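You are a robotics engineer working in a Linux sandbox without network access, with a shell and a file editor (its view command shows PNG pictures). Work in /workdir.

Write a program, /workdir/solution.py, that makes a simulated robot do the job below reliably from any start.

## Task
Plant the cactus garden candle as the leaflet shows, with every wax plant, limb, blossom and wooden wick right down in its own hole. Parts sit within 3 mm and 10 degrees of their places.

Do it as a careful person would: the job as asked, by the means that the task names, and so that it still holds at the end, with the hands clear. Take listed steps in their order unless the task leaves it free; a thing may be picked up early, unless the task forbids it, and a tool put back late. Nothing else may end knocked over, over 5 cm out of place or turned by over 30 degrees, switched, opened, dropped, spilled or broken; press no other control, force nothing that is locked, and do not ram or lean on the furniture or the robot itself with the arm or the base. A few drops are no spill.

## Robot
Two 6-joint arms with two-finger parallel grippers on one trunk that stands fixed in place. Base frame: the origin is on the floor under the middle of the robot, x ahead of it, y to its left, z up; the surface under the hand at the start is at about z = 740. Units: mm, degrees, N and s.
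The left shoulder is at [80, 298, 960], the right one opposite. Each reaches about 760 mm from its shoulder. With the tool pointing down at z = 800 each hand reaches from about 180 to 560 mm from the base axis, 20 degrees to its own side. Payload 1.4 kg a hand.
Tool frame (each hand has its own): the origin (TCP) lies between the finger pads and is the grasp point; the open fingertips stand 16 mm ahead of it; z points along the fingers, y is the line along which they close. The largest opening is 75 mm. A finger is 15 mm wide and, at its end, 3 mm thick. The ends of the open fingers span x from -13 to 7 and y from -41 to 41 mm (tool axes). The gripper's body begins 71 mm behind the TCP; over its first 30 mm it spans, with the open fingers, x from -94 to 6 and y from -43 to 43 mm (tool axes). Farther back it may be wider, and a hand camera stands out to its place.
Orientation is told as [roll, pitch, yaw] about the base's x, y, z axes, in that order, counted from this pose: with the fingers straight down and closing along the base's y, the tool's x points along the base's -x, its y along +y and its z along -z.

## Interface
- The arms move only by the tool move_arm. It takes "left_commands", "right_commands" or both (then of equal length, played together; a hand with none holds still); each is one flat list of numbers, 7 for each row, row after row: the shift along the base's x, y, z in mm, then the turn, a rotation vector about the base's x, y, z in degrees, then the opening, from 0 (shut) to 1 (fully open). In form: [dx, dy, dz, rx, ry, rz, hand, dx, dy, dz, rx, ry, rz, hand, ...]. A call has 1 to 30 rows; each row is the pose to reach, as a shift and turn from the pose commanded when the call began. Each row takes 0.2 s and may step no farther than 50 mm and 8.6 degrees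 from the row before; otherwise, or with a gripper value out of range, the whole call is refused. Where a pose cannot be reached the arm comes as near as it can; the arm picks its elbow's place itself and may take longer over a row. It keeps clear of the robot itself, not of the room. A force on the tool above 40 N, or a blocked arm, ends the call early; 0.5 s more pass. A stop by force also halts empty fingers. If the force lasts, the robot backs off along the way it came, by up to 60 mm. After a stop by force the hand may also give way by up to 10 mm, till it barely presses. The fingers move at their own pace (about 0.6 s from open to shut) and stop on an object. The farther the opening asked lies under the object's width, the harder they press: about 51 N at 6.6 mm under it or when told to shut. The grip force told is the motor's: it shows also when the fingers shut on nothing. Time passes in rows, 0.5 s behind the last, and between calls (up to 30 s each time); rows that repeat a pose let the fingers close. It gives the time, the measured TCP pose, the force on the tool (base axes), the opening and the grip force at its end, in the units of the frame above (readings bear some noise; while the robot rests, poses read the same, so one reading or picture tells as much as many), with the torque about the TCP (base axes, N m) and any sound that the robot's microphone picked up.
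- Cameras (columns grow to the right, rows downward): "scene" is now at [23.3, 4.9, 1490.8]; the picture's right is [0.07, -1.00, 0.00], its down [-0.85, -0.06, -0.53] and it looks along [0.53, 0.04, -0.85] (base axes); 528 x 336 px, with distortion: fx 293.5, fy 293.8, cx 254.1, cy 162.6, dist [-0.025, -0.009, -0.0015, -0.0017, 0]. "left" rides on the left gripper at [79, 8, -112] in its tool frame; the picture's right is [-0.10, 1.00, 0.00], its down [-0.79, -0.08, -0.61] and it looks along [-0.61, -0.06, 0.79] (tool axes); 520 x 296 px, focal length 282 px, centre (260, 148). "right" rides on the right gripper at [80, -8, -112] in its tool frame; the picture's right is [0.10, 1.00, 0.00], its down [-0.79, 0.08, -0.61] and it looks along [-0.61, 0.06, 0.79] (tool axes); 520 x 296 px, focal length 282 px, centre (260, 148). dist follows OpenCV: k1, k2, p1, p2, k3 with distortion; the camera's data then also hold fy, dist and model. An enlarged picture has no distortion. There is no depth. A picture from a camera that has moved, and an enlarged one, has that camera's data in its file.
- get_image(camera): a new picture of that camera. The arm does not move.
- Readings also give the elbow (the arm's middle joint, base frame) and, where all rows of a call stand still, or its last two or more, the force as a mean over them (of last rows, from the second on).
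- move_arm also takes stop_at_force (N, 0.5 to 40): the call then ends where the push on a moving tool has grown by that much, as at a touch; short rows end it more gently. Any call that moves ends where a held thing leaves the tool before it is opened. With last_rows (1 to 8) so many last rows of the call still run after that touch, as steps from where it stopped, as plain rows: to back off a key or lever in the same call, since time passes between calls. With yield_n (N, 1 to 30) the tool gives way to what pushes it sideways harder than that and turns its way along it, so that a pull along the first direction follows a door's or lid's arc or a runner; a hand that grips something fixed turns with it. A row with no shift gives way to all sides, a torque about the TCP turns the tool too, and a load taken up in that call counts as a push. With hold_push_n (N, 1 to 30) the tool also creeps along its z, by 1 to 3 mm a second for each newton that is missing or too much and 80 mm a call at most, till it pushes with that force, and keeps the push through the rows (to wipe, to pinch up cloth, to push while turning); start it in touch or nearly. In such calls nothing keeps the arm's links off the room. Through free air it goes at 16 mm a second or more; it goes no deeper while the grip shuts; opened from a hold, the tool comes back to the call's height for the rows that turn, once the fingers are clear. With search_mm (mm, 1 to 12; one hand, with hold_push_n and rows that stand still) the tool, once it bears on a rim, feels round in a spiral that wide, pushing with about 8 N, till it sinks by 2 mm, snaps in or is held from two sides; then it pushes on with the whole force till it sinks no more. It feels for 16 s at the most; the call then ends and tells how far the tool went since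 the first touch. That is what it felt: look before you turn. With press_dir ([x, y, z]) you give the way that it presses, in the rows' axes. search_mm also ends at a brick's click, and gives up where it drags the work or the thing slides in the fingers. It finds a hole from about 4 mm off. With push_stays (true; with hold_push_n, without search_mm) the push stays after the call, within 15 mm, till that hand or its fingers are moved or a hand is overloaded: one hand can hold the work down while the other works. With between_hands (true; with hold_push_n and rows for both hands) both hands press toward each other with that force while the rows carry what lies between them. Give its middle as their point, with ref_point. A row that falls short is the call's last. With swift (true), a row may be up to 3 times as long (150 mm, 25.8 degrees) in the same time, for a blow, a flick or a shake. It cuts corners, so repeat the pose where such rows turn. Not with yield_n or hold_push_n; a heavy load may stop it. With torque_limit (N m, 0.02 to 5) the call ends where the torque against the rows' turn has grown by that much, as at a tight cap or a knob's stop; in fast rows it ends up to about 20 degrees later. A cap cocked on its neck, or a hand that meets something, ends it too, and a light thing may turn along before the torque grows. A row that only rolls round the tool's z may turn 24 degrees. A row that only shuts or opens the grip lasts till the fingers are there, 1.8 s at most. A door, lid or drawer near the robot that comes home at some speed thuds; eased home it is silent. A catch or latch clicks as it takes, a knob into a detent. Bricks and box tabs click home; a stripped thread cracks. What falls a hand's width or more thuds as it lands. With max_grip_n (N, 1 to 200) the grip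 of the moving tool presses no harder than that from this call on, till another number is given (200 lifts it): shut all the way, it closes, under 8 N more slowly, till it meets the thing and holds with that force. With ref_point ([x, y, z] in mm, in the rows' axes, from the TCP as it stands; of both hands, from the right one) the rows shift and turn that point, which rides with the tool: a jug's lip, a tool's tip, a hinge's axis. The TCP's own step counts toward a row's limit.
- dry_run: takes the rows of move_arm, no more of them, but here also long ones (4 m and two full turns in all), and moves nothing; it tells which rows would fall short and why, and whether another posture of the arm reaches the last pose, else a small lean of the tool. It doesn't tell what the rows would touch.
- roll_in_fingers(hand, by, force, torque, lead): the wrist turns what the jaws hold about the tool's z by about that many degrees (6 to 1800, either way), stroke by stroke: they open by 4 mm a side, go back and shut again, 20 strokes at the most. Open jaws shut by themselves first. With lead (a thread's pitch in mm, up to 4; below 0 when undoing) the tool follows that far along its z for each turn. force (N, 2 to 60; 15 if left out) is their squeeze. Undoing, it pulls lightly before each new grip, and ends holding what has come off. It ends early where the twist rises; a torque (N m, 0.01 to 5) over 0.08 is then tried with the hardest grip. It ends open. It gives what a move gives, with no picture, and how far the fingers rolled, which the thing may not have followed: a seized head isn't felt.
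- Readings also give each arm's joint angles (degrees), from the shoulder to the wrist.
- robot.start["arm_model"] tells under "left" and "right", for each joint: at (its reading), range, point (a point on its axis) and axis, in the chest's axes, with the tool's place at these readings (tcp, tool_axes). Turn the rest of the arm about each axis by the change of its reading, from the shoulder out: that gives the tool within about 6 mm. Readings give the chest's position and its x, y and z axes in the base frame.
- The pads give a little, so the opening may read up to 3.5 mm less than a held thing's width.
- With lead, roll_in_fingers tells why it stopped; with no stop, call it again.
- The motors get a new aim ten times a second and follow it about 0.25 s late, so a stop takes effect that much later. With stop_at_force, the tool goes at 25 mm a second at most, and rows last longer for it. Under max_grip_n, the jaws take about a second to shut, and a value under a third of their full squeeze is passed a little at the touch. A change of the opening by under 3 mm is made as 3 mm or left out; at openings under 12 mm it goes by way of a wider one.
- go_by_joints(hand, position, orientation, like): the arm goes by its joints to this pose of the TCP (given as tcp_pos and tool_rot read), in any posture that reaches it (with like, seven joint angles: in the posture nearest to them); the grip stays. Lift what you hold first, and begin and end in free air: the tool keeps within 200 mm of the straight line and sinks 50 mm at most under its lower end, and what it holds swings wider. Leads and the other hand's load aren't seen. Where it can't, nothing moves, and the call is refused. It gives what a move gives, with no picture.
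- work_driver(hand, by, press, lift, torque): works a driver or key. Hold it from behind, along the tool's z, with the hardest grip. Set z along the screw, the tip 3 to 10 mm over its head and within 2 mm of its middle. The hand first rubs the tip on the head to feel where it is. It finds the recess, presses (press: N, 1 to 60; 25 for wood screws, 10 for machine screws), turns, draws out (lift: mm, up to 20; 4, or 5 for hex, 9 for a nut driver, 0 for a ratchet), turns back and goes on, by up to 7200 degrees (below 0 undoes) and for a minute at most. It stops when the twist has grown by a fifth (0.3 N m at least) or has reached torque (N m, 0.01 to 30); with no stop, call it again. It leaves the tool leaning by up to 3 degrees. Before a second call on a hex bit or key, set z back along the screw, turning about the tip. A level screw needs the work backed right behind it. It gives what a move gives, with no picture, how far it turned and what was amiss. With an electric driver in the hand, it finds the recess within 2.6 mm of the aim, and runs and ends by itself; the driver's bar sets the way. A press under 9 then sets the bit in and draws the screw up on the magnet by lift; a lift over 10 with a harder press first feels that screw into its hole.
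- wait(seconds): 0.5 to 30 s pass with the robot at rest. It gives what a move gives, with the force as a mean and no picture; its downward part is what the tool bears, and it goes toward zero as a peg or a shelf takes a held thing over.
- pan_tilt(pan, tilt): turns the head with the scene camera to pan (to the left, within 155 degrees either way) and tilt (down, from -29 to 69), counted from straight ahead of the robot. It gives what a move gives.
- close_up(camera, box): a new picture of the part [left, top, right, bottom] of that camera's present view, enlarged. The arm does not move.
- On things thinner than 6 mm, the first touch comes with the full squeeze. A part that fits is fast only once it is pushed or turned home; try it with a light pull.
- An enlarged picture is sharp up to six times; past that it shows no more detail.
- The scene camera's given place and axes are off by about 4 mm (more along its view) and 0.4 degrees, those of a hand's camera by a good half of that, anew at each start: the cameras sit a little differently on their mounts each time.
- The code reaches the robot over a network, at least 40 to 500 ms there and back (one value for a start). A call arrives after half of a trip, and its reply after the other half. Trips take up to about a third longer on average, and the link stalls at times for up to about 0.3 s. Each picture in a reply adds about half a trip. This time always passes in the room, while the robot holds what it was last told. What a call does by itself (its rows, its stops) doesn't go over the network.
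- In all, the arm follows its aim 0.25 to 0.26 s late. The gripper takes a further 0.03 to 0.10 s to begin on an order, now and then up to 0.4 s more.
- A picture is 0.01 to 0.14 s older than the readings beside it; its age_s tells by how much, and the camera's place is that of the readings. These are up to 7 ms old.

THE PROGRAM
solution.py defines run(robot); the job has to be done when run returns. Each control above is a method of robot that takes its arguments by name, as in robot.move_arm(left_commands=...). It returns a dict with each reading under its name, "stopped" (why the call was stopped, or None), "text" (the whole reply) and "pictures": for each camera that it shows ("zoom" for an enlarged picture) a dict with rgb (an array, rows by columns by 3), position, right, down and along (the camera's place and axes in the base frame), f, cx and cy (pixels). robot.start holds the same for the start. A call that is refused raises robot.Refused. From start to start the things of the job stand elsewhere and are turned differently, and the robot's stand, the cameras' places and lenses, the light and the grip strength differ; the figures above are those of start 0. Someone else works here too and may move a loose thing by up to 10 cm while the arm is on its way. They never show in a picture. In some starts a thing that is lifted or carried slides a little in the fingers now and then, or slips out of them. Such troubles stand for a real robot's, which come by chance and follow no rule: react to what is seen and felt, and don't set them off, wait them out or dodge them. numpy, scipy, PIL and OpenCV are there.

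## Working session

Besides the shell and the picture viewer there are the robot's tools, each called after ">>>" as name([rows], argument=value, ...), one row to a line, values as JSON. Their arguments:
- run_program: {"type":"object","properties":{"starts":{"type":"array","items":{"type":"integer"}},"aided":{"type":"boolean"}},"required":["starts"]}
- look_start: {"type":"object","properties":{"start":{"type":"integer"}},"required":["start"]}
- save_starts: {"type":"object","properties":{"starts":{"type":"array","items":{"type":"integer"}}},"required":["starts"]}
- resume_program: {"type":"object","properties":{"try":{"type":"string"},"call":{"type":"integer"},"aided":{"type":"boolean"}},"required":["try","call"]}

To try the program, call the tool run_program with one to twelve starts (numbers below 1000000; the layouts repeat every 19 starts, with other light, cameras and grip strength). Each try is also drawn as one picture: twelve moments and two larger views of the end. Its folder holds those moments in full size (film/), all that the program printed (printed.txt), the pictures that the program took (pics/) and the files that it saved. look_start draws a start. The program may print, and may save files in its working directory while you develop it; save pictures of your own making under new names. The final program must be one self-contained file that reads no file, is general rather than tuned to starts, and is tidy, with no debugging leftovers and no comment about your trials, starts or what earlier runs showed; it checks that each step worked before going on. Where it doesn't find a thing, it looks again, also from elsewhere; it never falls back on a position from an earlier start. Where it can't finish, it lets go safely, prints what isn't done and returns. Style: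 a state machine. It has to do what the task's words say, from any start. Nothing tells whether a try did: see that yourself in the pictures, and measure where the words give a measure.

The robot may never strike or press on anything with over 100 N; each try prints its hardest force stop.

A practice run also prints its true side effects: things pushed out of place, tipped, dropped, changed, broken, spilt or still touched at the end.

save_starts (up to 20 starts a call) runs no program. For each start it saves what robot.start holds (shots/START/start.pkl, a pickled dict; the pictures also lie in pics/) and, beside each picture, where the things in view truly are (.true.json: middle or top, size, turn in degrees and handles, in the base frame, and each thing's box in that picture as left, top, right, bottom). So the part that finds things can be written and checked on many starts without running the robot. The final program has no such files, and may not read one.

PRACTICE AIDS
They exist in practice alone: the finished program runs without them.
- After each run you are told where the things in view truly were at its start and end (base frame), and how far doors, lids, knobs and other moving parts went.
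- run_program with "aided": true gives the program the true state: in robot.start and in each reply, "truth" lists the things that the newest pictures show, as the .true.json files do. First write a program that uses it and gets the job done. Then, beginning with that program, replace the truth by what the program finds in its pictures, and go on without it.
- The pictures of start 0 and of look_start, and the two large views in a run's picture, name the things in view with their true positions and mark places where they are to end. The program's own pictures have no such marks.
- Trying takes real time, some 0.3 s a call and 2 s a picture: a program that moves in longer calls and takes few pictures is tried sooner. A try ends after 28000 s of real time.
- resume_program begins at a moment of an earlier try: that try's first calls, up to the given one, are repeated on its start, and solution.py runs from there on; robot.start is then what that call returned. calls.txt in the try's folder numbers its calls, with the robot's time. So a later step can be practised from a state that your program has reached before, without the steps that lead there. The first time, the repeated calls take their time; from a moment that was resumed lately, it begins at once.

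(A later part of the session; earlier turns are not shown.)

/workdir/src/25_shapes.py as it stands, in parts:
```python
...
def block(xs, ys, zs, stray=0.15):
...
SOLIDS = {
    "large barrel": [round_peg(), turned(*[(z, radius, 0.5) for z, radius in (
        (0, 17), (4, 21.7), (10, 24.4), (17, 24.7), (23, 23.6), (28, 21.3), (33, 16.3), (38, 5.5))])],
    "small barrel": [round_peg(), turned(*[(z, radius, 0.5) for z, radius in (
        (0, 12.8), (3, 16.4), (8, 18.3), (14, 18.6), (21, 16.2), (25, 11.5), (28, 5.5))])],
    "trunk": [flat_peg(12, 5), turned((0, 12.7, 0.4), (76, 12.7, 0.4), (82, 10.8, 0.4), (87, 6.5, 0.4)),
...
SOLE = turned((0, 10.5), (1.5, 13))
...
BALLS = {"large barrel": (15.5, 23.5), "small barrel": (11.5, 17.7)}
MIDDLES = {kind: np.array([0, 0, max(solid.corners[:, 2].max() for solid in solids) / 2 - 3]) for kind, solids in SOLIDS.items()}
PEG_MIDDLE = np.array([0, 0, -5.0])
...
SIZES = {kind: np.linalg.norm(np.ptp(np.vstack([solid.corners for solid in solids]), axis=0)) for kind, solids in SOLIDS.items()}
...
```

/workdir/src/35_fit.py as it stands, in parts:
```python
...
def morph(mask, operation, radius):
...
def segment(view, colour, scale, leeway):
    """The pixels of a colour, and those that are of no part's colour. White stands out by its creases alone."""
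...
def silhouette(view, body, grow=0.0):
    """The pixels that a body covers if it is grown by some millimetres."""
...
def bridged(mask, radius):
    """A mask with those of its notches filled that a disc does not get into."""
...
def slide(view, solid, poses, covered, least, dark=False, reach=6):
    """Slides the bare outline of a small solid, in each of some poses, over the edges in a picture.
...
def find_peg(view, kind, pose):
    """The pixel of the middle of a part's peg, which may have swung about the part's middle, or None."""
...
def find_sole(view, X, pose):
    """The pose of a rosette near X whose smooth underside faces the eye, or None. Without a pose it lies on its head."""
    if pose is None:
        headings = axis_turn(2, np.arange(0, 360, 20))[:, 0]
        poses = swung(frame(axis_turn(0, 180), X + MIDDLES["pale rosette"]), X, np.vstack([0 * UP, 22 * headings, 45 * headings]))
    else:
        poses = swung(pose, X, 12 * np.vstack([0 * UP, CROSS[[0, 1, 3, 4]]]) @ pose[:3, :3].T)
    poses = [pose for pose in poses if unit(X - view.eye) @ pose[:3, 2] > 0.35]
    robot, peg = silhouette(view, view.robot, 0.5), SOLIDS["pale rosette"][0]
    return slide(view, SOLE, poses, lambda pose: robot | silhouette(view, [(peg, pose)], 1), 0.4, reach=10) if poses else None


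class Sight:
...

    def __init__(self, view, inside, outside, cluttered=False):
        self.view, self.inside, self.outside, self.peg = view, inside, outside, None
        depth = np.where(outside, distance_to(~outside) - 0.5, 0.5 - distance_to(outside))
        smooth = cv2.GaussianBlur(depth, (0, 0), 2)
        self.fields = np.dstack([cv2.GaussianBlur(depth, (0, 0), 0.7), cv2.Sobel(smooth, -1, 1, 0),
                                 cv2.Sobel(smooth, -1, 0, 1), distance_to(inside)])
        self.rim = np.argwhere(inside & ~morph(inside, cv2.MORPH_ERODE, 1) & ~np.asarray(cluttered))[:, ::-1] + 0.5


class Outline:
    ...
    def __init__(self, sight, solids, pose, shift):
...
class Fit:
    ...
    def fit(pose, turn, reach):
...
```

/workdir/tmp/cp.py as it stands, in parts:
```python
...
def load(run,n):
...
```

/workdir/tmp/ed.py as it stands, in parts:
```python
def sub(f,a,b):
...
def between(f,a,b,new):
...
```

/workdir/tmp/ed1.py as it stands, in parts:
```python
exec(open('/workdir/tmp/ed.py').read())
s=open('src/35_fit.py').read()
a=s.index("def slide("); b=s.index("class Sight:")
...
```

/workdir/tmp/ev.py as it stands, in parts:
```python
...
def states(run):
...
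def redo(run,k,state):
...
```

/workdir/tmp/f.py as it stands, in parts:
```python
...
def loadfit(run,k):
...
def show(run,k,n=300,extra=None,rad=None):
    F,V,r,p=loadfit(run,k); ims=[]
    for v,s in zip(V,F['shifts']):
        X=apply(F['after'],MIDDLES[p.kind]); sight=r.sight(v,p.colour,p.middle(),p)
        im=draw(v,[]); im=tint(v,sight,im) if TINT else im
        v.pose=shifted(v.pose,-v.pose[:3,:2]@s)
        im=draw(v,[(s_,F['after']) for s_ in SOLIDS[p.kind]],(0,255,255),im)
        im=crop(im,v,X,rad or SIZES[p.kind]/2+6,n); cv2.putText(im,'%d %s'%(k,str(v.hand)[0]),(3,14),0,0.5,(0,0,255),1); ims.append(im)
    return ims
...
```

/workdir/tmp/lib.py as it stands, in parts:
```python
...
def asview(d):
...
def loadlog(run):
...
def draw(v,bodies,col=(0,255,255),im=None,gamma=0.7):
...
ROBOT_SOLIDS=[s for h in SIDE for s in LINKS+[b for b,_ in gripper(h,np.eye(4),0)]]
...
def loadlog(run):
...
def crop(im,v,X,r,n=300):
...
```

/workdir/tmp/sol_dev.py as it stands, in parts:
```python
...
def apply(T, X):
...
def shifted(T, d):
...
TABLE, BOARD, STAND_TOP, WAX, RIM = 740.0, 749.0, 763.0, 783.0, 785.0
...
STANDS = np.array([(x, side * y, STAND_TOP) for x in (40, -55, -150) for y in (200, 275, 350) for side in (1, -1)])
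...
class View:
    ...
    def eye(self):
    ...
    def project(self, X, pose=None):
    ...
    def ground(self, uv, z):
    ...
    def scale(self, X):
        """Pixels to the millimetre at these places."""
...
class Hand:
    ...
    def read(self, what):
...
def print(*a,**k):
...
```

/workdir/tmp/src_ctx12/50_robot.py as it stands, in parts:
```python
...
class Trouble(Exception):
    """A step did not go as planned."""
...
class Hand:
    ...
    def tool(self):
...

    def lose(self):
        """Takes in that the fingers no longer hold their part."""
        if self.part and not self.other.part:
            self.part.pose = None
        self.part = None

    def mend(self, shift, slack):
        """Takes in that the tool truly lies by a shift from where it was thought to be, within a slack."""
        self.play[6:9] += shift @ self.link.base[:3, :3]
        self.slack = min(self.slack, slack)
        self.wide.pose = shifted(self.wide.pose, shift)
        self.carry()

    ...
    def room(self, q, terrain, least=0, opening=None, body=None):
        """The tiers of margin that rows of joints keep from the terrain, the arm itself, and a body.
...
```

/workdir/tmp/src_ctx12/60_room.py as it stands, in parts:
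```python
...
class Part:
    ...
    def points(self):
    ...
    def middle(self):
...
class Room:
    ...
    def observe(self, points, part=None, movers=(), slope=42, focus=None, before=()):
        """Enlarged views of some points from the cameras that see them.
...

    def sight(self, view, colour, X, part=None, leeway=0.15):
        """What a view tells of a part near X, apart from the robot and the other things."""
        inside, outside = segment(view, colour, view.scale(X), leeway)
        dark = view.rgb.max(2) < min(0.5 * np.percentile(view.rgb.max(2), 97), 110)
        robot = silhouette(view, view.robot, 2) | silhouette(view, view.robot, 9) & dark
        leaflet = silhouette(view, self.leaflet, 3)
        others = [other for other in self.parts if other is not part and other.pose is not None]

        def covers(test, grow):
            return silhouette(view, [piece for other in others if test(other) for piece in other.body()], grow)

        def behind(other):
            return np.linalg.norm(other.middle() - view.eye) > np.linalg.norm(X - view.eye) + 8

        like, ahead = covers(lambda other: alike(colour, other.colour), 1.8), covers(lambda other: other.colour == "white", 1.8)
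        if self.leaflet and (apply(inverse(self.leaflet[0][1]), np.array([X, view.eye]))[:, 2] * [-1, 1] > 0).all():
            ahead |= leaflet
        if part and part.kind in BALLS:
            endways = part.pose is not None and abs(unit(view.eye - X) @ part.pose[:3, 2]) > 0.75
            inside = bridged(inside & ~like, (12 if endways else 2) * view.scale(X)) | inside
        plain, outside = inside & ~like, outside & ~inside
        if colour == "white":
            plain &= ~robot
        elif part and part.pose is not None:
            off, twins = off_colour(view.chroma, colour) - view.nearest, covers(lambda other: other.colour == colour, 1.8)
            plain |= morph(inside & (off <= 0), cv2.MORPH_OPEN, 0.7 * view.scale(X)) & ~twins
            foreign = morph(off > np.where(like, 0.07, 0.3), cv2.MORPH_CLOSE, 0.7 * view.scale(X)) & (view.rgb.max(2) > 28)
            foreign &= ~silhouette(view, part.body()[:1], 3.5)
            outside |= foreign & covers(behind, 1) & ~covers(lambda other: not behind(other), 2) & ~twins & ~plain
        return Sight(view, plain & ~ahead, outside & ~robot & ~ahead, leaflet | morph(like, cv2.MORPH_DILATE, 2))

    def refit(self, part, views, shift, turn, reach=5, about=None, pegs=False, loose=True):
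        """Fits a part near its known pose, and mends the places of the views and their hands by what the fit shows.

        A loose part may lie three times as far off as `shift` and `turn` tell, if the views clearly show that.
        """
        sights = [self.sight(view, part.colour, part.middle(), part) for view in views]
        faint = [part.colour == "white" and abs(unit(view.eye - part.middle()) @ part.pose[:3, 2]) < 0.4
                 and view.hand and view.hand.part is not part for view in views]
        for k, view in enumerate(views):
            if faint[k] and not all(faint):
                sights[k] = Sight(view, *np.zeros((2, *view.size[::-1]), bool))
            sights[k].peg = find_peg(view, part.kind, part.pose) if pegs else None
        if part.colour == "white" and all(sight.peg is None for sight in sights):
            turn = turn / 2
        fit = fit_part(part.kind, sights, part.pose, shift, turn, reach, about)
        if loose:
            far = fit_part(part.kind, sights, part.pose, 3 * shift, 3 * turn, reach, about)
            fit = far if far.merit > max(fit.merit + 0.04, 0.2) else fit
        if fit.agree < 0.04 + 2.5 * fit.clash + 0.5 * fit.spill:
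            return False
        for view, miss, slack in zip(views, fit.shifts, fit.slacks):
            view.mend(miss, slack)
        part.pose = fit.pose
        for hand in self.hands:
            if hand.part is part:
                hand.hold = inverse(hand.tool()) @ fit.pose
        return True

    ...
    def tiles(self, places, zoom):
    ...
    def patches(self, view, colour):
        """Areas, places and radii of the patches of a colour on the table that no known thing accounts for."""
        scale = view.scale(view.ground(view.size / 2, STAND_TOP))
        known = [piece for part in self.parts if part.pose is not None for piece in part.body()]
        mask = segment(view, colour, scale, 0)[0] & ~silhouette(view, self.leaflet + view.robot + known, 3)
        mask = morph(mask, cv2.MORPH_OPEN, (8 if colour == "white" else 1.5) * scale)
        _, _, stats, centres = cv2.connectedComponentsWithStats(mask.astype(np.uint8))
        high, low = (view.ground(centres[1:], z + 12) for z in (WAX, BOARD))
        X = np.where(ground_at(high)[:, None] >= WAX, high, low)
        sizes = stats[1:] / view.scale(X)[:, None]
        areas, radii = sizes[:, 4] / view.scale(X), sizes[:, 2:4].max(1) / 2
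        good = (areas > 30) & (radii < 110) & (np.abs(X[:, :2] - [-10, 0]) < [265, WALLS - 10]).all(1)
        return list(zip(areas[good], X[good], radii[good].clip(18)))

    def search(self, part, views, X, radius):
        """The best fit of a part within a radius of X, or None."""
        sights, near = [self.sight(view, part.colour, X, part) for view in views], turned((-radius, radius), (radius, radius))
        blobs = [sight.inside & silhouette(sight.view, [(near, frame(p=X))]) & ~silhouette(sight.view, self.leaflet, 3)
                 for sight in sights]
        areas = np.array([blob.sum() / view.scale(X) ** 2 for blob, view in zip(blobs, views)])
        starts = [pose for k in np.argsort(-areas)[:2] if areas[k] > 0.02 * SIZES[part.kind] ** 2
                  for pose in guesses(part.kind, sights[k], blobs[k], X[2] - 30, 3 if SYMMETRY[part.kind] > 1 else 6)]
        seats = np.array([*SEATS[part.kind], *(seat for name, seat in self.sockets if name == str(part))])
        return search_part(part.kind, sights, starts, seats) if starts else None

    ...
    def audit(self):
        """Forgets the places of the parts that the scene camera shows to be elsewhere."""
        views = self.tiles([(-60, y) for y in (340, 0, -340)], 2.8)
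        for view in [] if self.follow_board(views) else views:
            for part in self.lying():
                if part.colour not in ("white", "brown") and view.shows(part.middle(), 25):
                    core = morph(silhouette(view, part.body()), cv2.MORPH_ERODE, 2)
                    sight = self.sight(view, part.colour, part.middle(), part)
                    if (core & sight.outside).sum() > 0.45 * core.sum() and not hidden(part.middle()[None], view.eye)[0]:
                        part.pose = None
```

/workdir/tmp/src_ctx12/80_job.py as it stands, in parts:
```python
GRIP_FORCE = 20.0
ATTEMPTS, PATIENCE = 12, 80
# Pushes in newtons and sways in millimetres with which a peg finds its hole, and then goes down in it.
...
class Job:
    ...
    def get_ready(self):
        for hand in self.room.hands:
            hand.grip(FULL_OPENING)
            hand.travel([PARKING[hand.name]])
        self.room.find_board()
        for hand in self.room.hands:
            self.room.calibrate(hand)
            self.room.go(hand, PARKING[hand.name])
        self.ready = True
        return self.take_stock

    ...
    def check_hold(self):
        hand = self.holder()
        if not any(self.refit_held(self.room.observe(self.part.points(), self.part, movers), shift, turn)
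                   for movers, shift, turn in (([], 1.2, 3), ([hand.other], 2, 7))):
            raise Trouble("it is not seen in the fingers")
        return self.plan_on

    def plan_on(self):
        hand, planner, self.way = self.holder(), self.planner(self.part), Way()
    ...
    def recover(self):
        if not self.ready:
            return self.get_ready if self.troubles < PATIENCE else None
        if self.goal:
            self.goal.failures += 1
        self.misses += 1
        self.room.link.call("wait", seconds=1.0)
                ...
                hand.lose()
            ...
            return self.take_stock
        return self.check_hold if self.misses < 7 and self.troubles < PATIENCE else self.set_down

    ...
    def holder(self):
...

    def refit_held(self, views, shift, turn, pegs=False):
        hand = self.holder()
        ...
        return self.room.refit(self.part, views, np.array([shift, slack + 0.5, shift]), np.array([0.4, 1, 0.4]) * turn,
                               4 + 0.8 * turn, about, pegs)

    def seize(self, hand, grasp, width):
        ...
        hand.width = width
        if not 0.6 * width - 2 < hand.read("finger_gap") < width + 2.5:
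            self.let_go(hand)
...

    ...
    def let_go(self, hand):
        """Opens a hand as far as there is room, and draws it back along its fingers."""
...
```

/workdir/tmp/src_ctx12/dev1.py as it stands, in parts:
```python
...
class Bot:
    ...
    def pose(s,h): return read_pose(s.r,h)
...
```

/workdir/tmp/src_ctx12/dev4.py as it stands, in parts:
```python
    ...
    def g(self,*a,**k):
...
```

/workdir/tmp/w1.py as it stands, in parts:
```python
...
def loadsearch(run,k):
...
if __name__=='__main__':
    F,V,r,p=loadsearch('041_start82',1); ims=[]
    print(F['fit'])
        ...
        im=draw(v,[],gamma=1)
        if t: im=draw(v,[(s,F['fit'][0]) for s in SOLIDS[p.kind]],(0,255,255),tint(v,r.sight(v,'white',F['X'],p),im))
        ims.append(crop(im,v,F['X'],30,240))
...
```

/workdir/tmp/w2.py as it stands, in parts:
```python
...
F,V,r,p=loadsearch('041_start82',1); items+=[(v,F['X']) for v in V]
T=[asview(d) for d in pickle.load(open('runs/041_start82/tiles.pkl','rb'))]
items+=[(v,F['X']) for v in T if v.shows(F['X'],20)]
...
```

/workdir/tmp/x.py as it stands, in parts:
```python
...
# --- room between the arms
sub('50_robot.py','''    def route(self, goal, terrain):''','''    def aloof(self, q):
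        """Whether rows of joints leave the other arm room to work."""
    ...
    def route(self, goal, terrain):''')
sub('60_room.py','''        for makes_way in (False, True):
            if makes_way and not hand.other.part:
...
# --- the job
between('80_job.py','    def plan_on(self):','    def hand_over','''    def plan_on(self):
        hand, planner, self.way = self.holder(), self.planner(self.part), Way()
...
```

View /workdir/tmp/o.png

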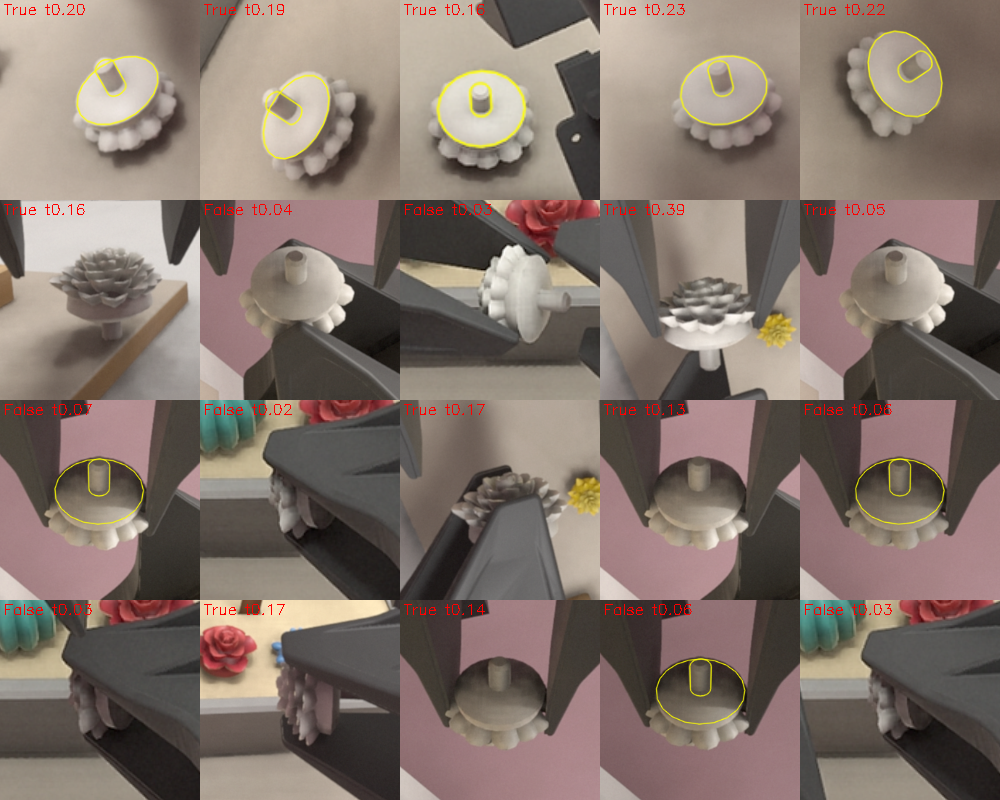

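```bash
cd /workdir && export OMP_NUM_THREADS=1 && cat > tmp/ed2.py <<'E'
exec(open('/workdir/tmp/ed.py').read())
sub('35_fit.py','''    def __init__(self, view, inside, outside, cluttered=False):
        self.view, self.inside, self.outside, self.peg = view, inside, outside, None''','''    def __init__(self, view, inside, outside, cluttered=False, peg=None):
        self.view, self.inside, self.outside, self.peg = view, inside, outside, peg''')
sub('60_room.py','''    def sight(self, view, colour, X, part=None, leeway=0.15):
        """What a view tells of a part near X, apart from the robot and the other things."""
        inside, outside = segment(view, colour, view.scale(X), leeway)
''','''    def sight(self, view, part, X):
        """What a view tells of a part near X, apart from the robot and the other things."""
        colour, peg = part.colour, None
        inside, outside = segment(view, colour, view.scale(X), 0.4 if colour == "orange" else 0.15)
''')
sub('60_room.py','''        if part and part.kind in BALLS:''','''        if part.kind in BALLS:''')
sub('60_room.py','''        plain, outside = inside & ~like, outside & ~inside
        if colour == "white":
            plain &= ~robot
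        elif part and part.pose is not None:''','''        sole = find_sole(view, X, part.pose) if colour == "white" else None
        if sole is not None:
            inside |= silhouette(view, [(SOLE, sole), (SOLIDS[part.kind][0], sole)])
            peg = view.project(apply(sole, PEG_MIDDLE))
        plain, outside = inside & ~like, outside & ~inside
        if colour == "white":
            plain &= ~robot
        elif part.pose is not None:''')
sub('60_room.py','leaflet | morph(like, cv2.MORPH_DILATE, 2))','leaflet | morph(like, cv2.MORPH_DILATE, 2), peg)')
sub('60_room.py','self.sight(view, part.colour, part.middle(), part) for view in views]','self.sight(view, part, part.middle()) for view in views]')
sub('60_room.py','self.sight(view, part.colour, X, part) for view','self.sight(view, part, X) for view')
sub('60_room.py','sight = self.sight(view, part.colour, part.middle(), part)','sight = self.sight(view, part, part.middle())')
sub('60_room.py','''            sights[k].peg = find_peg(view, part.kind, part.pose) if pegs else None
''','''            if sights[k].peg is None and (pegs or part.colour == "white"):
                sights[k].peg = find_peg(view, part.kind, part.pose)
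''')
E
python tmp/ed2.py; grep -n "\.sight(" src/*.py tmp/f.py tmp/w1.py; sed -i 's/r.sight(v,p.colour,p.middle(),p)/r.sight(v,p,p.middle())/' tmp/f.py; sed -i "s/r.sight(v,'white',F\['X'\],p)/r.sight(v,p,F['X'])/" tmp/w1.py
cat > tmp/ev6.py <<'E'
exec(open('tmp/ev.py').read().split("if __name__=='__main__':\n    out")[0])
out=[]
for run in sys.argv[3:]:
    K=[int(m) for m in re.findall(r'refit#(\d+) (?:'+sys.argv[2]+')',open(f'runs/{run}/trace.txt').read())]; S=states(run)
    for k in K: out.append(dict(redo(run,k,S[k][0]),call=S[k][1]))
pickle.dump(out,open(sys.argv[1],'wb'))
E
(python tmp/ev6.py tmp/wa.pkl white $(cd runs; ls -d 039_*) &  python tmp/ev6.py tmp/wb.pkl white $(cd runs; ls -d 038_* 035_*); wait) 2>&1 | tail -5
python - <<'E'
import pickle,numpy as np
np.set_printoptions(precision=1,suppress=True)
L=pickle.load(open('tmp/wa.pkl','rb'))+pickle.load(open('tmp/wb.pkl','rb')); print(len(L))
for l in L:
    d=l['after'][:3,3]-l['old'][:3,3]
    if l['ok']!=l['oldok'] or l['ok'] and np.linalg.norm(d)>1.0: print(l['run'],l['k'],l['state'],l['oldok'],l['ok'],'old',(l['old']-l['before'])[:3,3],'new',(l['after']-l['before'])[:3,3],'%.2f'%l['fits'][0]['agree'])
E
```

```text
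src/60_room.py:211:        sights = [self.sight(view, part, part.middle()) for view in views]
src/60_room.py:285:        sights, near = [self.sight(view, part, X) for view in views], turned((-radius, radius), (radius, radius))
src/60_room.py:375:                    sight = self.sight(view, part, part.middle())
tmp/f.py:12:        X=apply(F['after'],MIDDLES[p.kind]); sight=r.sight(v,p.colour,p.middle(),p)
tmp/w1.py:15:        if t: im=draw(v,[(s,F['fit'][0]) for s in SOLIDS[p.kind]],(0,255,255),tint(v,r.sight(v,'white',F['X'],p),im))
217
039_start82 71 check_hold True True old [1.  0.3 3.1] new [-0.6  0.6 -0.4] 0.49
039_start82 72 hand_over True True old [-1.3 -2.2  1.7] new [-0.4 -0.7  1. ] 0.12
039_start82 78 check_hold False True old [-2.3 -1.   0.9] new [-2.5 -2.2 -0.2] 0.16
039_start82 82 check_hold False True old [-1.6 -0.6  1.8] new [-2.2 -2.4 -0.2] 0.18
039_start82 84 check_hold False True old [-1.1 -0.7  1. ] new [-2.1 -1.9 -0.3] 0.18
039_start82 85 check_hold False True old [-0.7 -0.3  1.7] new [-1.6 -2.3 -0.4] 0.17
035_start42 131 inspect True True old [-0.2 -0.3  1.5] new [-0.6 -1.1  2. ] 0.77
035_start45 68 check_hold True True old [ 0.1 -0.5  3.2] new [ 0.7 -2.   1.3] 0.45
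035_start49 176 inspect True True old [-0.4 -0.5  0.1] new [-0.9 -1.8 -0.3] 0.68
035_start52 59 pick False True old [0. 0. 0.] new [-1.1 -0.2  0.2] 0.89
035_start54 67 check_hold True True old [-2.1  0.2  1.5] new [-1.4  0.2  0.7] 0.51
035_start55 57 check_hold True True old [-0.6 -0.2  0.6] new [ 0.2 -0.9 -0.6] 0.16
038_start58 60 check_hold True True old [ 1.8 -2.6  0.6] new [-0.2 -0.   0.4] 0.46
038_start58 61 hand_over True True old [ 3.7 -0.1 -0.3] new [ 5.2  0.7 -0.3] 0.22
038_start58 62 check_hold True True old [-0.4 -0.7  1.2] new [ 0.4 -0.   0.5] 0.34
038_start58 64 check_hold True True old [ 0.6 -0.2  0.2] new [-0.3  1.   0.7] 0.49
038_start58 66 insert True True old [-9.5  3.7 -1.8] new [-2.   1.3 -0.3] 0.08
038_start58 67 check_hold True True old [ 1.2 -1.1  2. ] new [-1.6 -1.9  4.2] 0.19
038_start58 69 check_hold True True old [-0.1 -0.4 -0. ] new [-0.4 -0.5 -1. ] 0.18
038_start63 67 check_hold True True old [-0.1 -0.3  3.7] new [-0.5  1.7  0.4] 0.63
```

```bash
cd /workdir && export OMP_NUM_THREADS=1 && cat > tmp/w4.py <<'E'
exec(open('tmp/f.py').read().split("if __name__")[0])
L=sum((pickle.load(open(f,'rb')) for f in sys.argv[1].split(',')),[]); ims=[]
for a in sys.argv[2:]:
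    run,k=a.split(':'); l=[l for l in L if l['run']==run and l['k']==int(k)][0]
    F,V,r,p=loadfit(run,int(k)); p.pose=F['before']; f=min(l['fits'],key=lambda f:np.abs(f['pose']-l['after']).max())
    for v,s in zip(V,f['shifts']):
        sight=r.sight(v,p,p.middle()); peg=sight.peg if sight.peg is not None else find_peg(v,p.kind,p.pose)
        im=draw(v,[])
        if peg is not None: cv2.circle(im,tuple(peg.astype(int)),3,(0,0,255),-1)
        v.pose=shifted(v.pose,-v.pose[:3,:2]@s)
        im=draw(v,[(s_,f['pose']) for s_ in SOLIDS[p.kind]],(0,255,255),im)
        im=crop(im,v,apply(f['pose'],MIDDLES[p.kind]),SIZES[p.kind]/2+4,200); cv2.putText(im,'%s %s %s'%(run[-2:],k,str(v.hand)[0]),(3,14),0,0.5,(0,0,255),1); ims.append(im)
c=6; ims+=[np.zeros_like(ims[0])]*(-len(ims)%c)
cv2.imwrite('tmp/o.png',np.vstack([np.hstack(ims[i:i+c]) for i in range(0,len(ims),c)]))
E
python tmp/w4.py tmp/wa.pkl,tmp/wb.pkl 039_start82:71 039_start82:72 039_start82:74 039_start82:78 038_start58:61 038_start58:66 038_start58:67 035_start42:131 035_start45:68 038_start63:67
```

```text
(no output)
```

View /workdir/tmp/o.png

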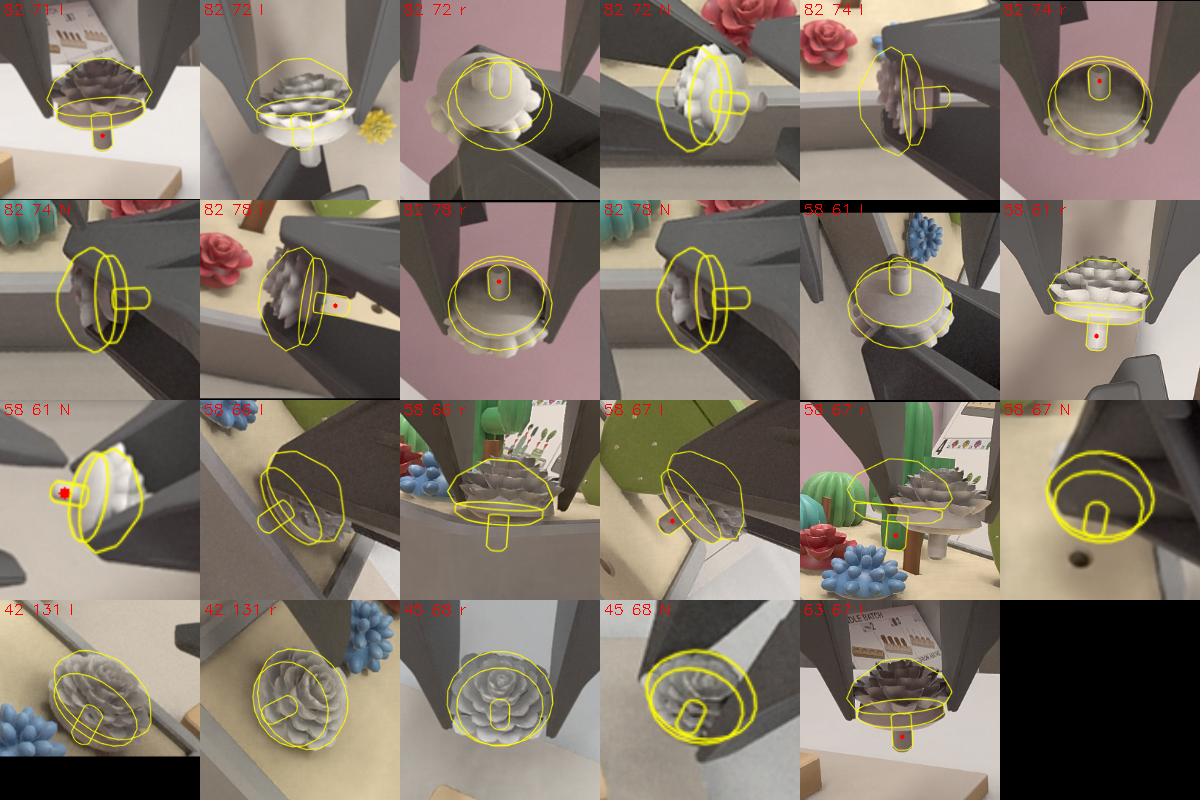

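```bash
cd /workdir && export OMP_NUM_THREADS=1 && cat > tmp/ed3.py <<'E'
exec(open('/workdir/tmp/ed.py').read())
sub('60_room.py','''        mask = morph(mask, cv2.MORPH_OPEN, (8 if colour == "white" else 1.5) * scale)
''','''        if colour == "white":
            mask = morph(bridged(mask, 9 * scale), cv2.MORPH_OPEN, 9 * scale)
        mask = morph(mask, cv2.MORPH_OPEN, 1.5 * scale)
''')
E
cat > tmp/w5.py <<'E'
exec(open('tmp/w1.py').read().split("if __name__")[0])
F,V,r,p=loadsearch('041_start82',1)
for vs in (V[:3],V,V[3:],V[:2]):
    f=r.search(p,vs,F['X'],F['radius']); print(apply(f.pose,MIDDLES[p.kind]),f.pose[:3,2],f.merit,f.agree,f.clash,f.spill)
T=[asview(d) for d in pickle.load(open('runs/041_start82/tiles.pkl','rb'))]; ims=[]
for v in T:
    v.robot=list(zip(ROBOT_SOLIDS,v.robot_poses)); print([(int(a),X.round(),int(rad)) for a,X,rad in r.patches(v,'white')])
    sc=v.scale(v.ground(v.size/2,STAND_TOP)); m=segment(v,'white',sc,0)[0]; im=v.rgb[...,::-1].copy(); im[m]=im[m]*0.6+np.array([100,0,100]); ims.append(im)
cv2.imwrite('tmp/o.png',np.vstack([np.hstack(ims[1:3]),np.hstack(ims[5:7])]))
E
python tmp/w5.py
```

```text
[-151.93  -46.94  760.93] [-0.08 -0.01 -1.  ] 1.0769119031069243 0.8397212543554007 0.003484320557491289 0.08703790088461776
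[-151.4   -46.68  760.85] [-0.05 -0.   -1.  ] 1.0734108354794016 0.867237687366167 0.019271948608137045 0.0690728977677966
[-151.11  -46.47  759.6 ] [-0.02  0.05 -1.  ] 0.9700334122204294 0.8534031413612565 0.05235602094240838 0.06609947721076671
[-151.43  -46.49  760.84] [-0.03  0.04 -1.  ] 1.1434938334233655 0.9072164948453608 0.005154639175257732 0.021214966640604013
[]
[(119, array([-167.,  -53.,  761.]), 18)]
[]
[]
[]
[(151, array([-78., 124., 761.]), 18)]
[]
[]
```

View /workdir/tmp/o.png

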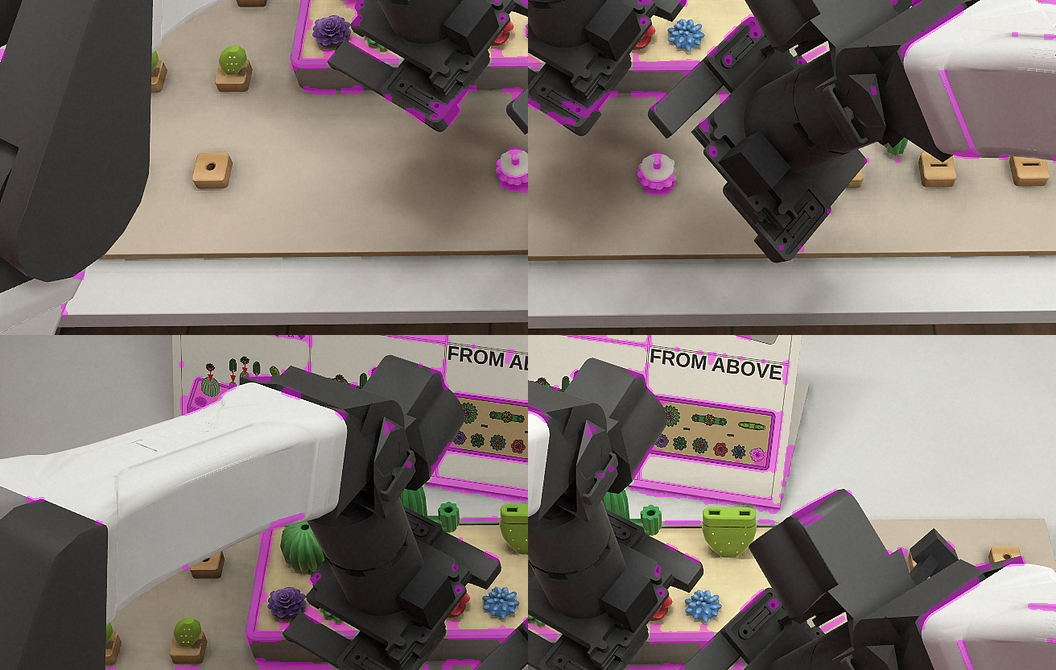

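```bash
cd /workdir && export OMP_NUM_THREADS=1 && sed -n 1,60p src/28_terrain.py
```

```text
# ------------------------------------------------------ heights and spacing
GRID_CORNER, GRID_SHAPE = np.array([-330, -660]), (660, 1320)
WALLS = 628.0
MARGINS = 1.5 ** np.arange(10)
TIERS = 4
FIXTURES = ([block((-222.5, 102.5), (-405, 405), (TABLE, BOARD))]
            + [block((x - 13, x + 13), (y - 13, y + 13), (BOARD, STAND_TOP)) for x, y, _ in STANDS]
            + [block((-57.5, 57.5), (-135, 135), (BOARD, WAX))]
            + [block((s * 53, s * 57.5), (-135, 135), (BOARD, RIM)) for s in (1, -1)]
            + [block((-57.5, 57.5), (s * 130.5, s * 135), (BOARD, RIM)) for s in (1, -1)])


def cells(X):
    i, j = (np.clip((X[..., k] - GRID_CORNER[k]).astype(np.int32), 0, GRID_SHAPE[k] - 1) for k in (0, 1))
    return i * GRID_SHAPE[1] + j


def raise_ground(heights, body):
    """A copy of a map of millimetres over the table, with the top of a body added."""
    heights = heights.copy()
    for solid, pose in body:
        corners = apply(pose, solid.corners)[:, :2] - GRID_CORNER
        low, high = (np.clip(v, 0, GRID_SHAPE).astype(int) for v in (corners.min(0) - 1, corners.max(0) + 2))
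        window = np.s_[low[0]:high[0], low[1]:high[1]]
        planes = solid.planes @ inverse(pose)
        upward = planes[:, 2] >= 0
        xy = np.moveaxis(np.mgrid[window], 0, -1) + GRID_CORNER + 0.5
        z = (0.2 - xy @ planes[:, :2].T - planes[:, 3]) / (planes[:, 2] + np.where(upward, 1e-4, -1e-4))
        top, bottom = z[..., upward].min(-1), z[..., ~upward].max(-1)
        heights[window] = np.maximum(heights[window], np.clip(np.where(top >= bottom, top - TABLE, 0), 0, 255).round())
    return heights


GROUND = raise_ground(np.zeros(GRID_SHAPE, np.uint8), [(solid, np.eye(4)) for solid in FIXTURES])


def ground_at(X, heights=GROUND):
    return TABLE + heights.ravel()[cells(X)]


def gaps(X, solid, pose):
    """About how far the points lie outside a solid."""
    planes = (solid.planes @ inverse(pose)).astype(np.float32)
    return (planes[:, :3] @ X.reshape(-1, 3).T.astype(np.float32) + planes[:, 3:]).max(0).reshape(X.shape[:-1])


def hidden(X, eye, heights=GROUND, body=()):
    """Which points the ground or a body hides from an eye."""
    ray = np.asarray(eye) - X
    way = X[..., None, :] + unit(ray)[..., None, :] * np.arange(2, 110, 3.0)[:, None]
    found = (way[..., 2] < ground_at(way, heights) - 0.5).any(-1)
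    for solid, pose in body:
        planes = solid.planes @ inverse(pose)
        slope = ray @ planes[:, :3].T + 1e-9
        share = -(X @ planes[:, :3].T + planes[:, 3]) / slope
        found |= np.where(slope < 0, share, 0).max(-1).clip(0) < np.where(slope > 0, share, 1).min(-1).clip(None, 1)
    return found
```

```bash
cd /workdir && export OMP_NUM_THREADS=1 && cat > tmp/ed3.py <<'E'
exec(open('/workdir/tmp/ed.py').read())
sub('28_terrain.py','''FIXTURES = ([block((-222.5, 102.5), (-405, 405), (TABLE, BOARD))]
            + [block((x - 13, x + 13), (y - 13, y + 13), (BOARD, STAND_TOP)) for x, y, _ in STANDS]
            + [block((-57.5, 57.5), (-135, 135), (BOARD, WAX))]
            + [block((s * 53, s * 57.5), (-135, 135), (BOARD, RIM)) for s in (1, -1)]
            + [block((-57.5, 57.5), (s * 130.5, s * 135), (BOARD, RIM)) for s in (1, -1)])
''','''TROUGH_SIDES = ([block((s * 53, s * 57.5), (-135, 135), (BOARD, RIM)) for s in (1, -1)]
                + [block((-57.5, 57.5), (s * 130.5, s * 135), (BOARD, RIM)) for s in (1, -1)])
FIXTURES = ([block((-222.5, 102.5), (-405, 405), (TABLE, BOARD)), block((-57.5, 57.5), (-135, 135), (BOARD, WAX))]
            + [block((x - 13, x + 13), (y - 13, y + 13), (BOARD, STAND_TOP)) for x, y, _ in STANDS] + TROUGH_SIDES)
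''')
sub('60_room.py','''        mask = morph(mask, cv2.MORPH_OPEN, (8 if colour == "white" else 1.5) * scale)
''','''        if colour == "white":
            mask = bridged(mask & ~silhouette(view, [(solid, np.eye(4)) for solid in TROUGH_SIDES], 3), 9 * scale)
        mask = morph(mask, cv2.MORPH_OPEN, (7 if colour == "white" else 1.5) * scale)
''')
sub('35_fit.py','''    return slide(view, SOLE, poses, lambda pose: robot | silhouette(view, [(peg, pose)], 1), 0.4, reach=10) if poses else None''',
'''    return slide(view, SOLE, poses, lambda pose: robot | silhouette(view, [(peg, pose)], 1), 0.4, reach=12) if poses else None''')
E
python tmp/ed3.py; python tmp/w5.py; python - <<'E'
exec(open('/workdir/tmp/lib.py').read())
import collections
for L in range(19):
    run=glob.glob(f'/workdir/runs/00[89]_start{L}')[0].split('/')[-1]; G=loadlog(run)
    if L==0: print(collections.Counter(l['tag'] for l in G))
    break
E
```

```text
[-151.93  -46.94  760.93] [-0.08 -0.01 -1.  ] 1.0769119031069243 0.8397212543554007 0.003484320557491289 0.08703790088461776
[-151.4   -46.68  760.85] [-0.05 -0.   -1.  ] 1.0734108354794016 0.867237687366167 0.019271948608137045 0.0690728977677966
[-151.11  -46.47  759.6 ] [-0.02  0.05 -1.  ] 0.9700334122204294 0.8534031413612565 0.05235602094240838 0.06609947721076671
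[-151.43  -46.49  760.84] [-0.03  0.04 -1.  ] 1.1434938334233655 0.9072164948453608 0.005154639175257732 0.021214966640604013
[]
[(763, array([-155.,  -46.,  761.]), 18)]
[(546, array([-160.,  -46.,  761.]), 18)]
[]
[]
[(352, array([-78., 112., 761.]), 25), (199, array([-79., -31., 761.]), 18)]
[]
[]Traceback (most recent call last):
  File "<stdin>", line 5, in <module>
    self.update(iterable, **kwds)
    ~~~~~~~~~~~^^^^^^^^^^^^^^^^^^
    _count_elements(self, iterable)
    ~~~~~~~~~~~~~~~^^^^^^^^^^^^^^^^
TypeError: unhashable type: 'dict'
```

```bash
cd /workdir && export OMP_NUM_THREADS=1 && grep -h "closed" runs/03[589]_*/trace.txt | awk '$3<3{print $3}' | sort -n | uniq -c | tr '\n' ' '; cat > tmp/ed4.py <<'E'
exec(open('/workdir/tmp/ed.py').read())
between('50_robot.py','    def lose(self):','    def mend(self, shift','''    def slipped(self):
        """Whether the fingers have shut farther than their grasp allows."""
        return self.read("finger_gap") < 0.6 * self.width - 2

''')
sub('80_job.py','''        if not 0.6 * width - 2 < hand.read("finger_gap") < width + 2.5:''','''        if hand.slipped() or hand.read("finger_gap") > width + 2.5:''')
sub('80_job.py','''        for hand in self.room.hands:
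            if hand.part and (hand.other.part or hand.read("finger_gap") < hand.width / 2 - 1.5):
                hand.lose()
        for hand in sorted(''','''        hand = self.holder()
        if hand and hand.slipped():
            self.misses = MISSES
            if hand.tool()[2, 3] < RIM + 15 or hand.read("finger_gap") < 1.2 and self.part.kind != "wick":
                self.part.pose = None
                self.let_go(hand)
        for hand in sorted(''')
sub('80_job.py','self.misses < 7 and','self.misses < MISSES and')
sub('80_job.py','ATTEMPTS, PATIENCE = 12, 80','# How many troubles are put up with: in one hold of a part, over one goal, and in all.\nMISSES, ATTEMPTS, PATIENCE = 7, 12, 80')
sub('80_job.py','''        if not any(self.refit_held(self.room.observe(self.part.points(), self.part, movers), shift, turn)
                   for movers, shift, turn in (([], 1.2, 3), ([hand.other], 2, 7))):
            raise Trouble("it is not seen in the fingers")
        return self.plan_on
''','''        if hand.slipped():
            raise Trouble("it has slipped")
        for movers, shift, turn, least in (([], 1.2, 3, 0.04), ([hand.other], 2, 7, 0)):
            if self.refit_held(self.room.observe(self.part.points(), self.part, movers), shift, turn, least=least):
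                return self.plan_on
        self.misses += 1
        raise Trouble("it is not seen in the fingers")
''')
sub('80_job.py','def refit_held(self, views, shift, turn, pegs=False):','def refit_held(self, views, shift, turn, **options):')
sub('80_job.py','4 + 0.8 * turn, about, pegs)','4 + 0.8 * turn, about, **options)')
sub('60_room.py','pegs=False, loose=True):','pegs=False, loose=True, least=0.04):')
sub('60_room.py','if fit.agree < 0.04 + 2.5','if fit.agree < least + 2.5')
sub('60_room.py','''        A loose part may lie three times as far off as `shift` and `turn` tell, if the views clearly show that.
''','''        A loose part may lie three times as far off as `shift` and `turn` tell, if the views clearly show that.
        It tells whether the evidence for the fit outweighs that against it by `least`.
''')
E
python tmp/ed4.py; grep -n "lose()" src/*.py; sed -n '/def recover/,/what the states share/p' src/80_job.py
(python tmp/ev6.py tmp/wa.pkl 'orange' $(cd runs; ls -d 039_*) &  python tmp/ev6.py tmp/wb.pkl orange $(cd runs; ls -d 038_*); wait) 2>&1 | tail -5
python - <<'E'
import pickle,numpy as np
np.set_printoptions(precision=1,suppress=True)
L=pickle.load(open('tmp/wa.pkl','rb'))+pickle.load(open('tmp/wb.pkl','rb')); print(len(L))
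for l in L:
    d=l['after'][:3,3]-l['old'][:3,3]
    if l['ok']!=l['oldok'] or not l['ok'] or np.linalg.norm(d)>0.7: print(l['run'],l['k'],l['state'],l['oldok'],l['ok'],'old',(l['old']-l['before'])[:3,3],'new',(l['after']-l['before'])[:3,3],'%.2f'%l['fits'][0]['agree'])
E
```

```text
      2 0.0       1 0.3       1 0.4     def recover(self):
        if not self.ready:
            return self.get_ready if self.troubles < PATIENCE else None
        if self.goal:
            self.goal.failures += 1
        self.misses += 1
        self.room.link.call("wait", seconds=1.0)
        hand = self.holder()
        if hand and hand.slipped():
            self.misses = MISSES
            if hand.tool()[2, 3] < RIM + 15 or hand.read("finger_gap") < 1.2 and self.part.kind != "wick":
                self.part.pose = None
                self.let_go(hand)
        for hand in sorted(self.room.hands, key=lambda hand: hand.part is not None):
            if hand.room(hand.joints()[None], self.room.terrain())[0] < 2:
                self.withdraw() if hand.part else self.let_go(hand)
        if not self.holder():
            return self.take_stock
        return self.check_hold if self.misses < MISSES and self.troubles < PATIENCE else self.set_down

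    # -- what the states share
156
039_start76 124 check_hold False True old [ 0.6 -0.2  2.1] new [ 0.7 -0.3  2.3] 0.10
039_start76 125 check_hold False True old [ 0.4 -0.2  2.3] new [ 0.7 -0.5  2.5] 0.13
039_start76 126 check_hold False True old [ 0.5 -0.2  2.2] new [ 0.6 -0.3  2.4] 0.11
039_start76 127 check_hold False True old [ 0.6 -0.4  2.5] new [ 0.7 -0.6  2.7] 0.11
039_start76 128 check_hold False True old [ 0.5 -0.2  2.3] new [ 0.6 -0.2  2.5] 0.11
039_start76 129 check_hold False True old [ 0.5 -0.3  2.5] new [ 0.6 -0.3  2.7] 0.11
039_start76 130 check_hold False True old [ 0.6 -0.2  2.4] new [ 0.7 -0.4  2.7] 0.14
039_start76 131 check_hold False True old [ 0.6 -0.3  2.6] new [ 0.6 -0.3  2.8] 0.13
039_start76 132 check_hold False True old [ 0.6 -0.3  2.4] new [ 0.6 -0.1  2.6] 0.08
039_start76 133 check_hold False True old [ 0.6 -0.4  2.7] new [ 0.7 -0.3  2.9] 0.12
039_start76 134 check_hold False True old [ 0.6 -0.3  2.5] new [ 0.6 -0.2  2.7] 0.10
039_start76 135 check_hold False True old [ 0.6 -0.3  2.7] new [ 0.6 -0.2  2.9] 0.14
039_start76 136 check_hold False True old [ 0.6 -0.3  2.6] new [ 0.7 -0.3  2.9] 0.13
039_start76 137 check_hold False True old [ 0.6 -0.4  2.9] new [ 0.7 -0.5  3. ] 0.11
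039_start82 151 insert False False old [ 0.   0.4 -0.1] new [0. 0. 0.] 0.00
039_start82 152 insert False False old [ 0.   0.4 -0. ] new [0. 0. 0.] 0.00
038_start58 161 release True True old [0.4 0.1 0.1] new [ 0.6 -0.8 -0.6] 0.50
038_start58 190 inspect True True old [-0.1  0.2  1. ] new [ 0.6  0.2 -0.2] 0.77
038_start62 116 insert False True old [-0.   0.1 -0. ] new [-0.1  0.1  0.1] 0.08
038_start62 117 insert False True old [-0.1  0.  -0. ] new [-0.   0.1  0.2] 0.08
038_start62 118 release True True old [ 1.   1.1 -0.5] new [ 0.2  0.1 -1. ] 0.53
038_start62 119 release True True old [0.  0.2 0.8] new [ 0.   0.1 -0.6] 0.82
038_start62 136 inspect True True old [-0.5  0.9  2.4] new [-0.1 -0.  -0.2] 0.77
038_start62 137 inspect True True old [-0.1  0.2  1.1] new [-0.2  0.1 -0.1] 0.62
038_start63 184 inspect True True old [ 0.6 -0.   1. ] new [-0.1  0.1 -0.6] 0.72
038_start63 185 inspect True True old [0.7 0.4 0.9] new [-0.   0.  -0.7] 0.70
038_start67 129 check_hold True True old [-0.1 -0.2 -0.3] new [ 0.7 -1.4 -0.5] 0.33
038_start67 133 insert True True old [0.6 0.1 0.5] new [0.1 0.6 0.1] 0.17
038_start67 134 release True True old [0.1 0.3 1.2] new [-0.1  0.1  0.1] 0.60
038_start67 153 inspect True True old [-0.2  0.2  0.1] new [-0.2  0.1 -0.7] 0.80
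038_start69 140 inspect True True old [-0.9  1.1  1.9] new [-0.2 -0.  -0.5] 0.80
038_start72 130 insert True True old [-0.2  0.9 -0.4] new [-0.4  0.6 -1. ] 0.23
038_start72 151 inspect True True old [-0.2 -0.9  0.5] new [ 0.1 -0.  -0.9] 0.79
038_start72 152 inspect True True old [0.4 0.1 1.1] new [-0.   0.  -0.1] 0.62
```

```bash
cd /workdir && cat > tmp/e1.py <<'E'
def STOP(job,name): return job.troubles>8 or name=='choose' and CALLS[0]>int(open('/workdir/tmp/resume.txt').read().split('/')[-1][:-5])+60 and any(g.part is job.part and g.part for g in job.goals)
E
sh build.sh src/dev3.py src/dev4.py tmp/e1.py; echo /workdir/runs/039_start84/cp/333.pkl > tmp/resume.txt
```

```text
(no output)
```

>>> resume_program(try="039_start84", call=333)

```text
start 84: the program ran to its end; ended at 568 s after 108 calls; force stops 0; side effects: none; picture: runs/042_start84/film.png
truly, at the start (base frame, mm): large barrel cactus middle [693.0, 172.0, 763.0], turned 164.0 degrees; tall cactus trunk middle [363.0, 71.0, 762.0], turned 35.0 degrees; small barrel cactus middle [564.0, 207.0, 767.0], turned 12.0 degrees; large cactus pad middle [603.0, -220.0, 785.0], turned 0.0 degrees; cactus arm middle [593.0, -256.0, 769.0], turned 37.0 degrees; cactus arm middle [437.0, -416.0, 769.0], turned 116.0 degrees; small cactus pad middle [508.0, 175.0, 774.0], turned -90.0 degrees; small cactus pad middle [508.0, 250.0, 774.0], turned -90.0 degrees; pink blossom middle [473.0, 345.0, 760.0], turned 103.0 degrees; yellow blossom middle [450.0, -234.0, 760.0], turned -122.0 degrees; orange blossom middle [452.0, -286.0, 760.0], turned 171.0 degrees; purple rosette middle [649.0, -369.0, 763.0], turned -153.0 degrees; green rosette middle [634.0, 232.0, 760.0], turned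 -106.0 degrees; red rosette middle [443.0, 203.0, 763.0], turned 77.0 degrees; blue rosette middle [357.0, 236.0, 762.0], turned 30.0 degrees; white rosette middle [485.0, -413.0, 762.0], turned 11.0 degrees
truly, at the end (base frame, mm): large barrel cactus middle [589.0, 78.0, 797.0], turned 122.0 degrees; tall cactus trunk middle [593.0, -15.0, 822.0], turned -90.0 degrees; small barrel cactus middle [564.0, 207.0, 767.0], turned 12.0 degrees; large cactus pad middle [603.0, -220.0, 785.0], turned 0.0 degrees; cactus arm middle [593.0, -256.0, 769.0], turned 37.0 degrees; cactus arm middle [437.0, -416.0, 769.0], turned 116.0 degrees; small cactus pad middle [508.0, 175.0, 774.0], turned -90.0 degrees; small cactus pad middle [508.0, 250.0, 774.0], turned -90.0 degrees; pink blossom middle [473.0, 345.0, 760.0], turned 103.0 degrees; yellow blossom middle [450.0, -234.0, 760.0], turned -122.0 degrees; orange blossom middle [452.0, -286.0, 760.0], turned 171.0 degrees; purple rosette middle [649.0, -369.0, 763.0], turned -153.0 degrees; green rosette middle [634.0, 232.0, 760.0], turned -106.0 degrees; red rosette middle [443.0, 203.0, 763.0], turned 77.0 degrees; blue rosette middle [357.0, 236.0, 762.0], turned 30.0 degrees; white rosette middle [485.0, -413.0, 762.0], turned 11.0 degrees
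green trunk pick the fingers have not closed on it @ 343
planted 2 missing ['lime large pad', 'brown wick', 'brown wick', 'teal small barrel', 'purple leafy rosette', 'green plump rosette', 'red rose', 'blue plump rosette', 'white pale rosette', 'green arm', 'green arm', 'lime small pad', 'lime small pad', 'yellow blossom', 'pink blossom', 'orange blossom'] real 373 cpu 14 mem 203
```

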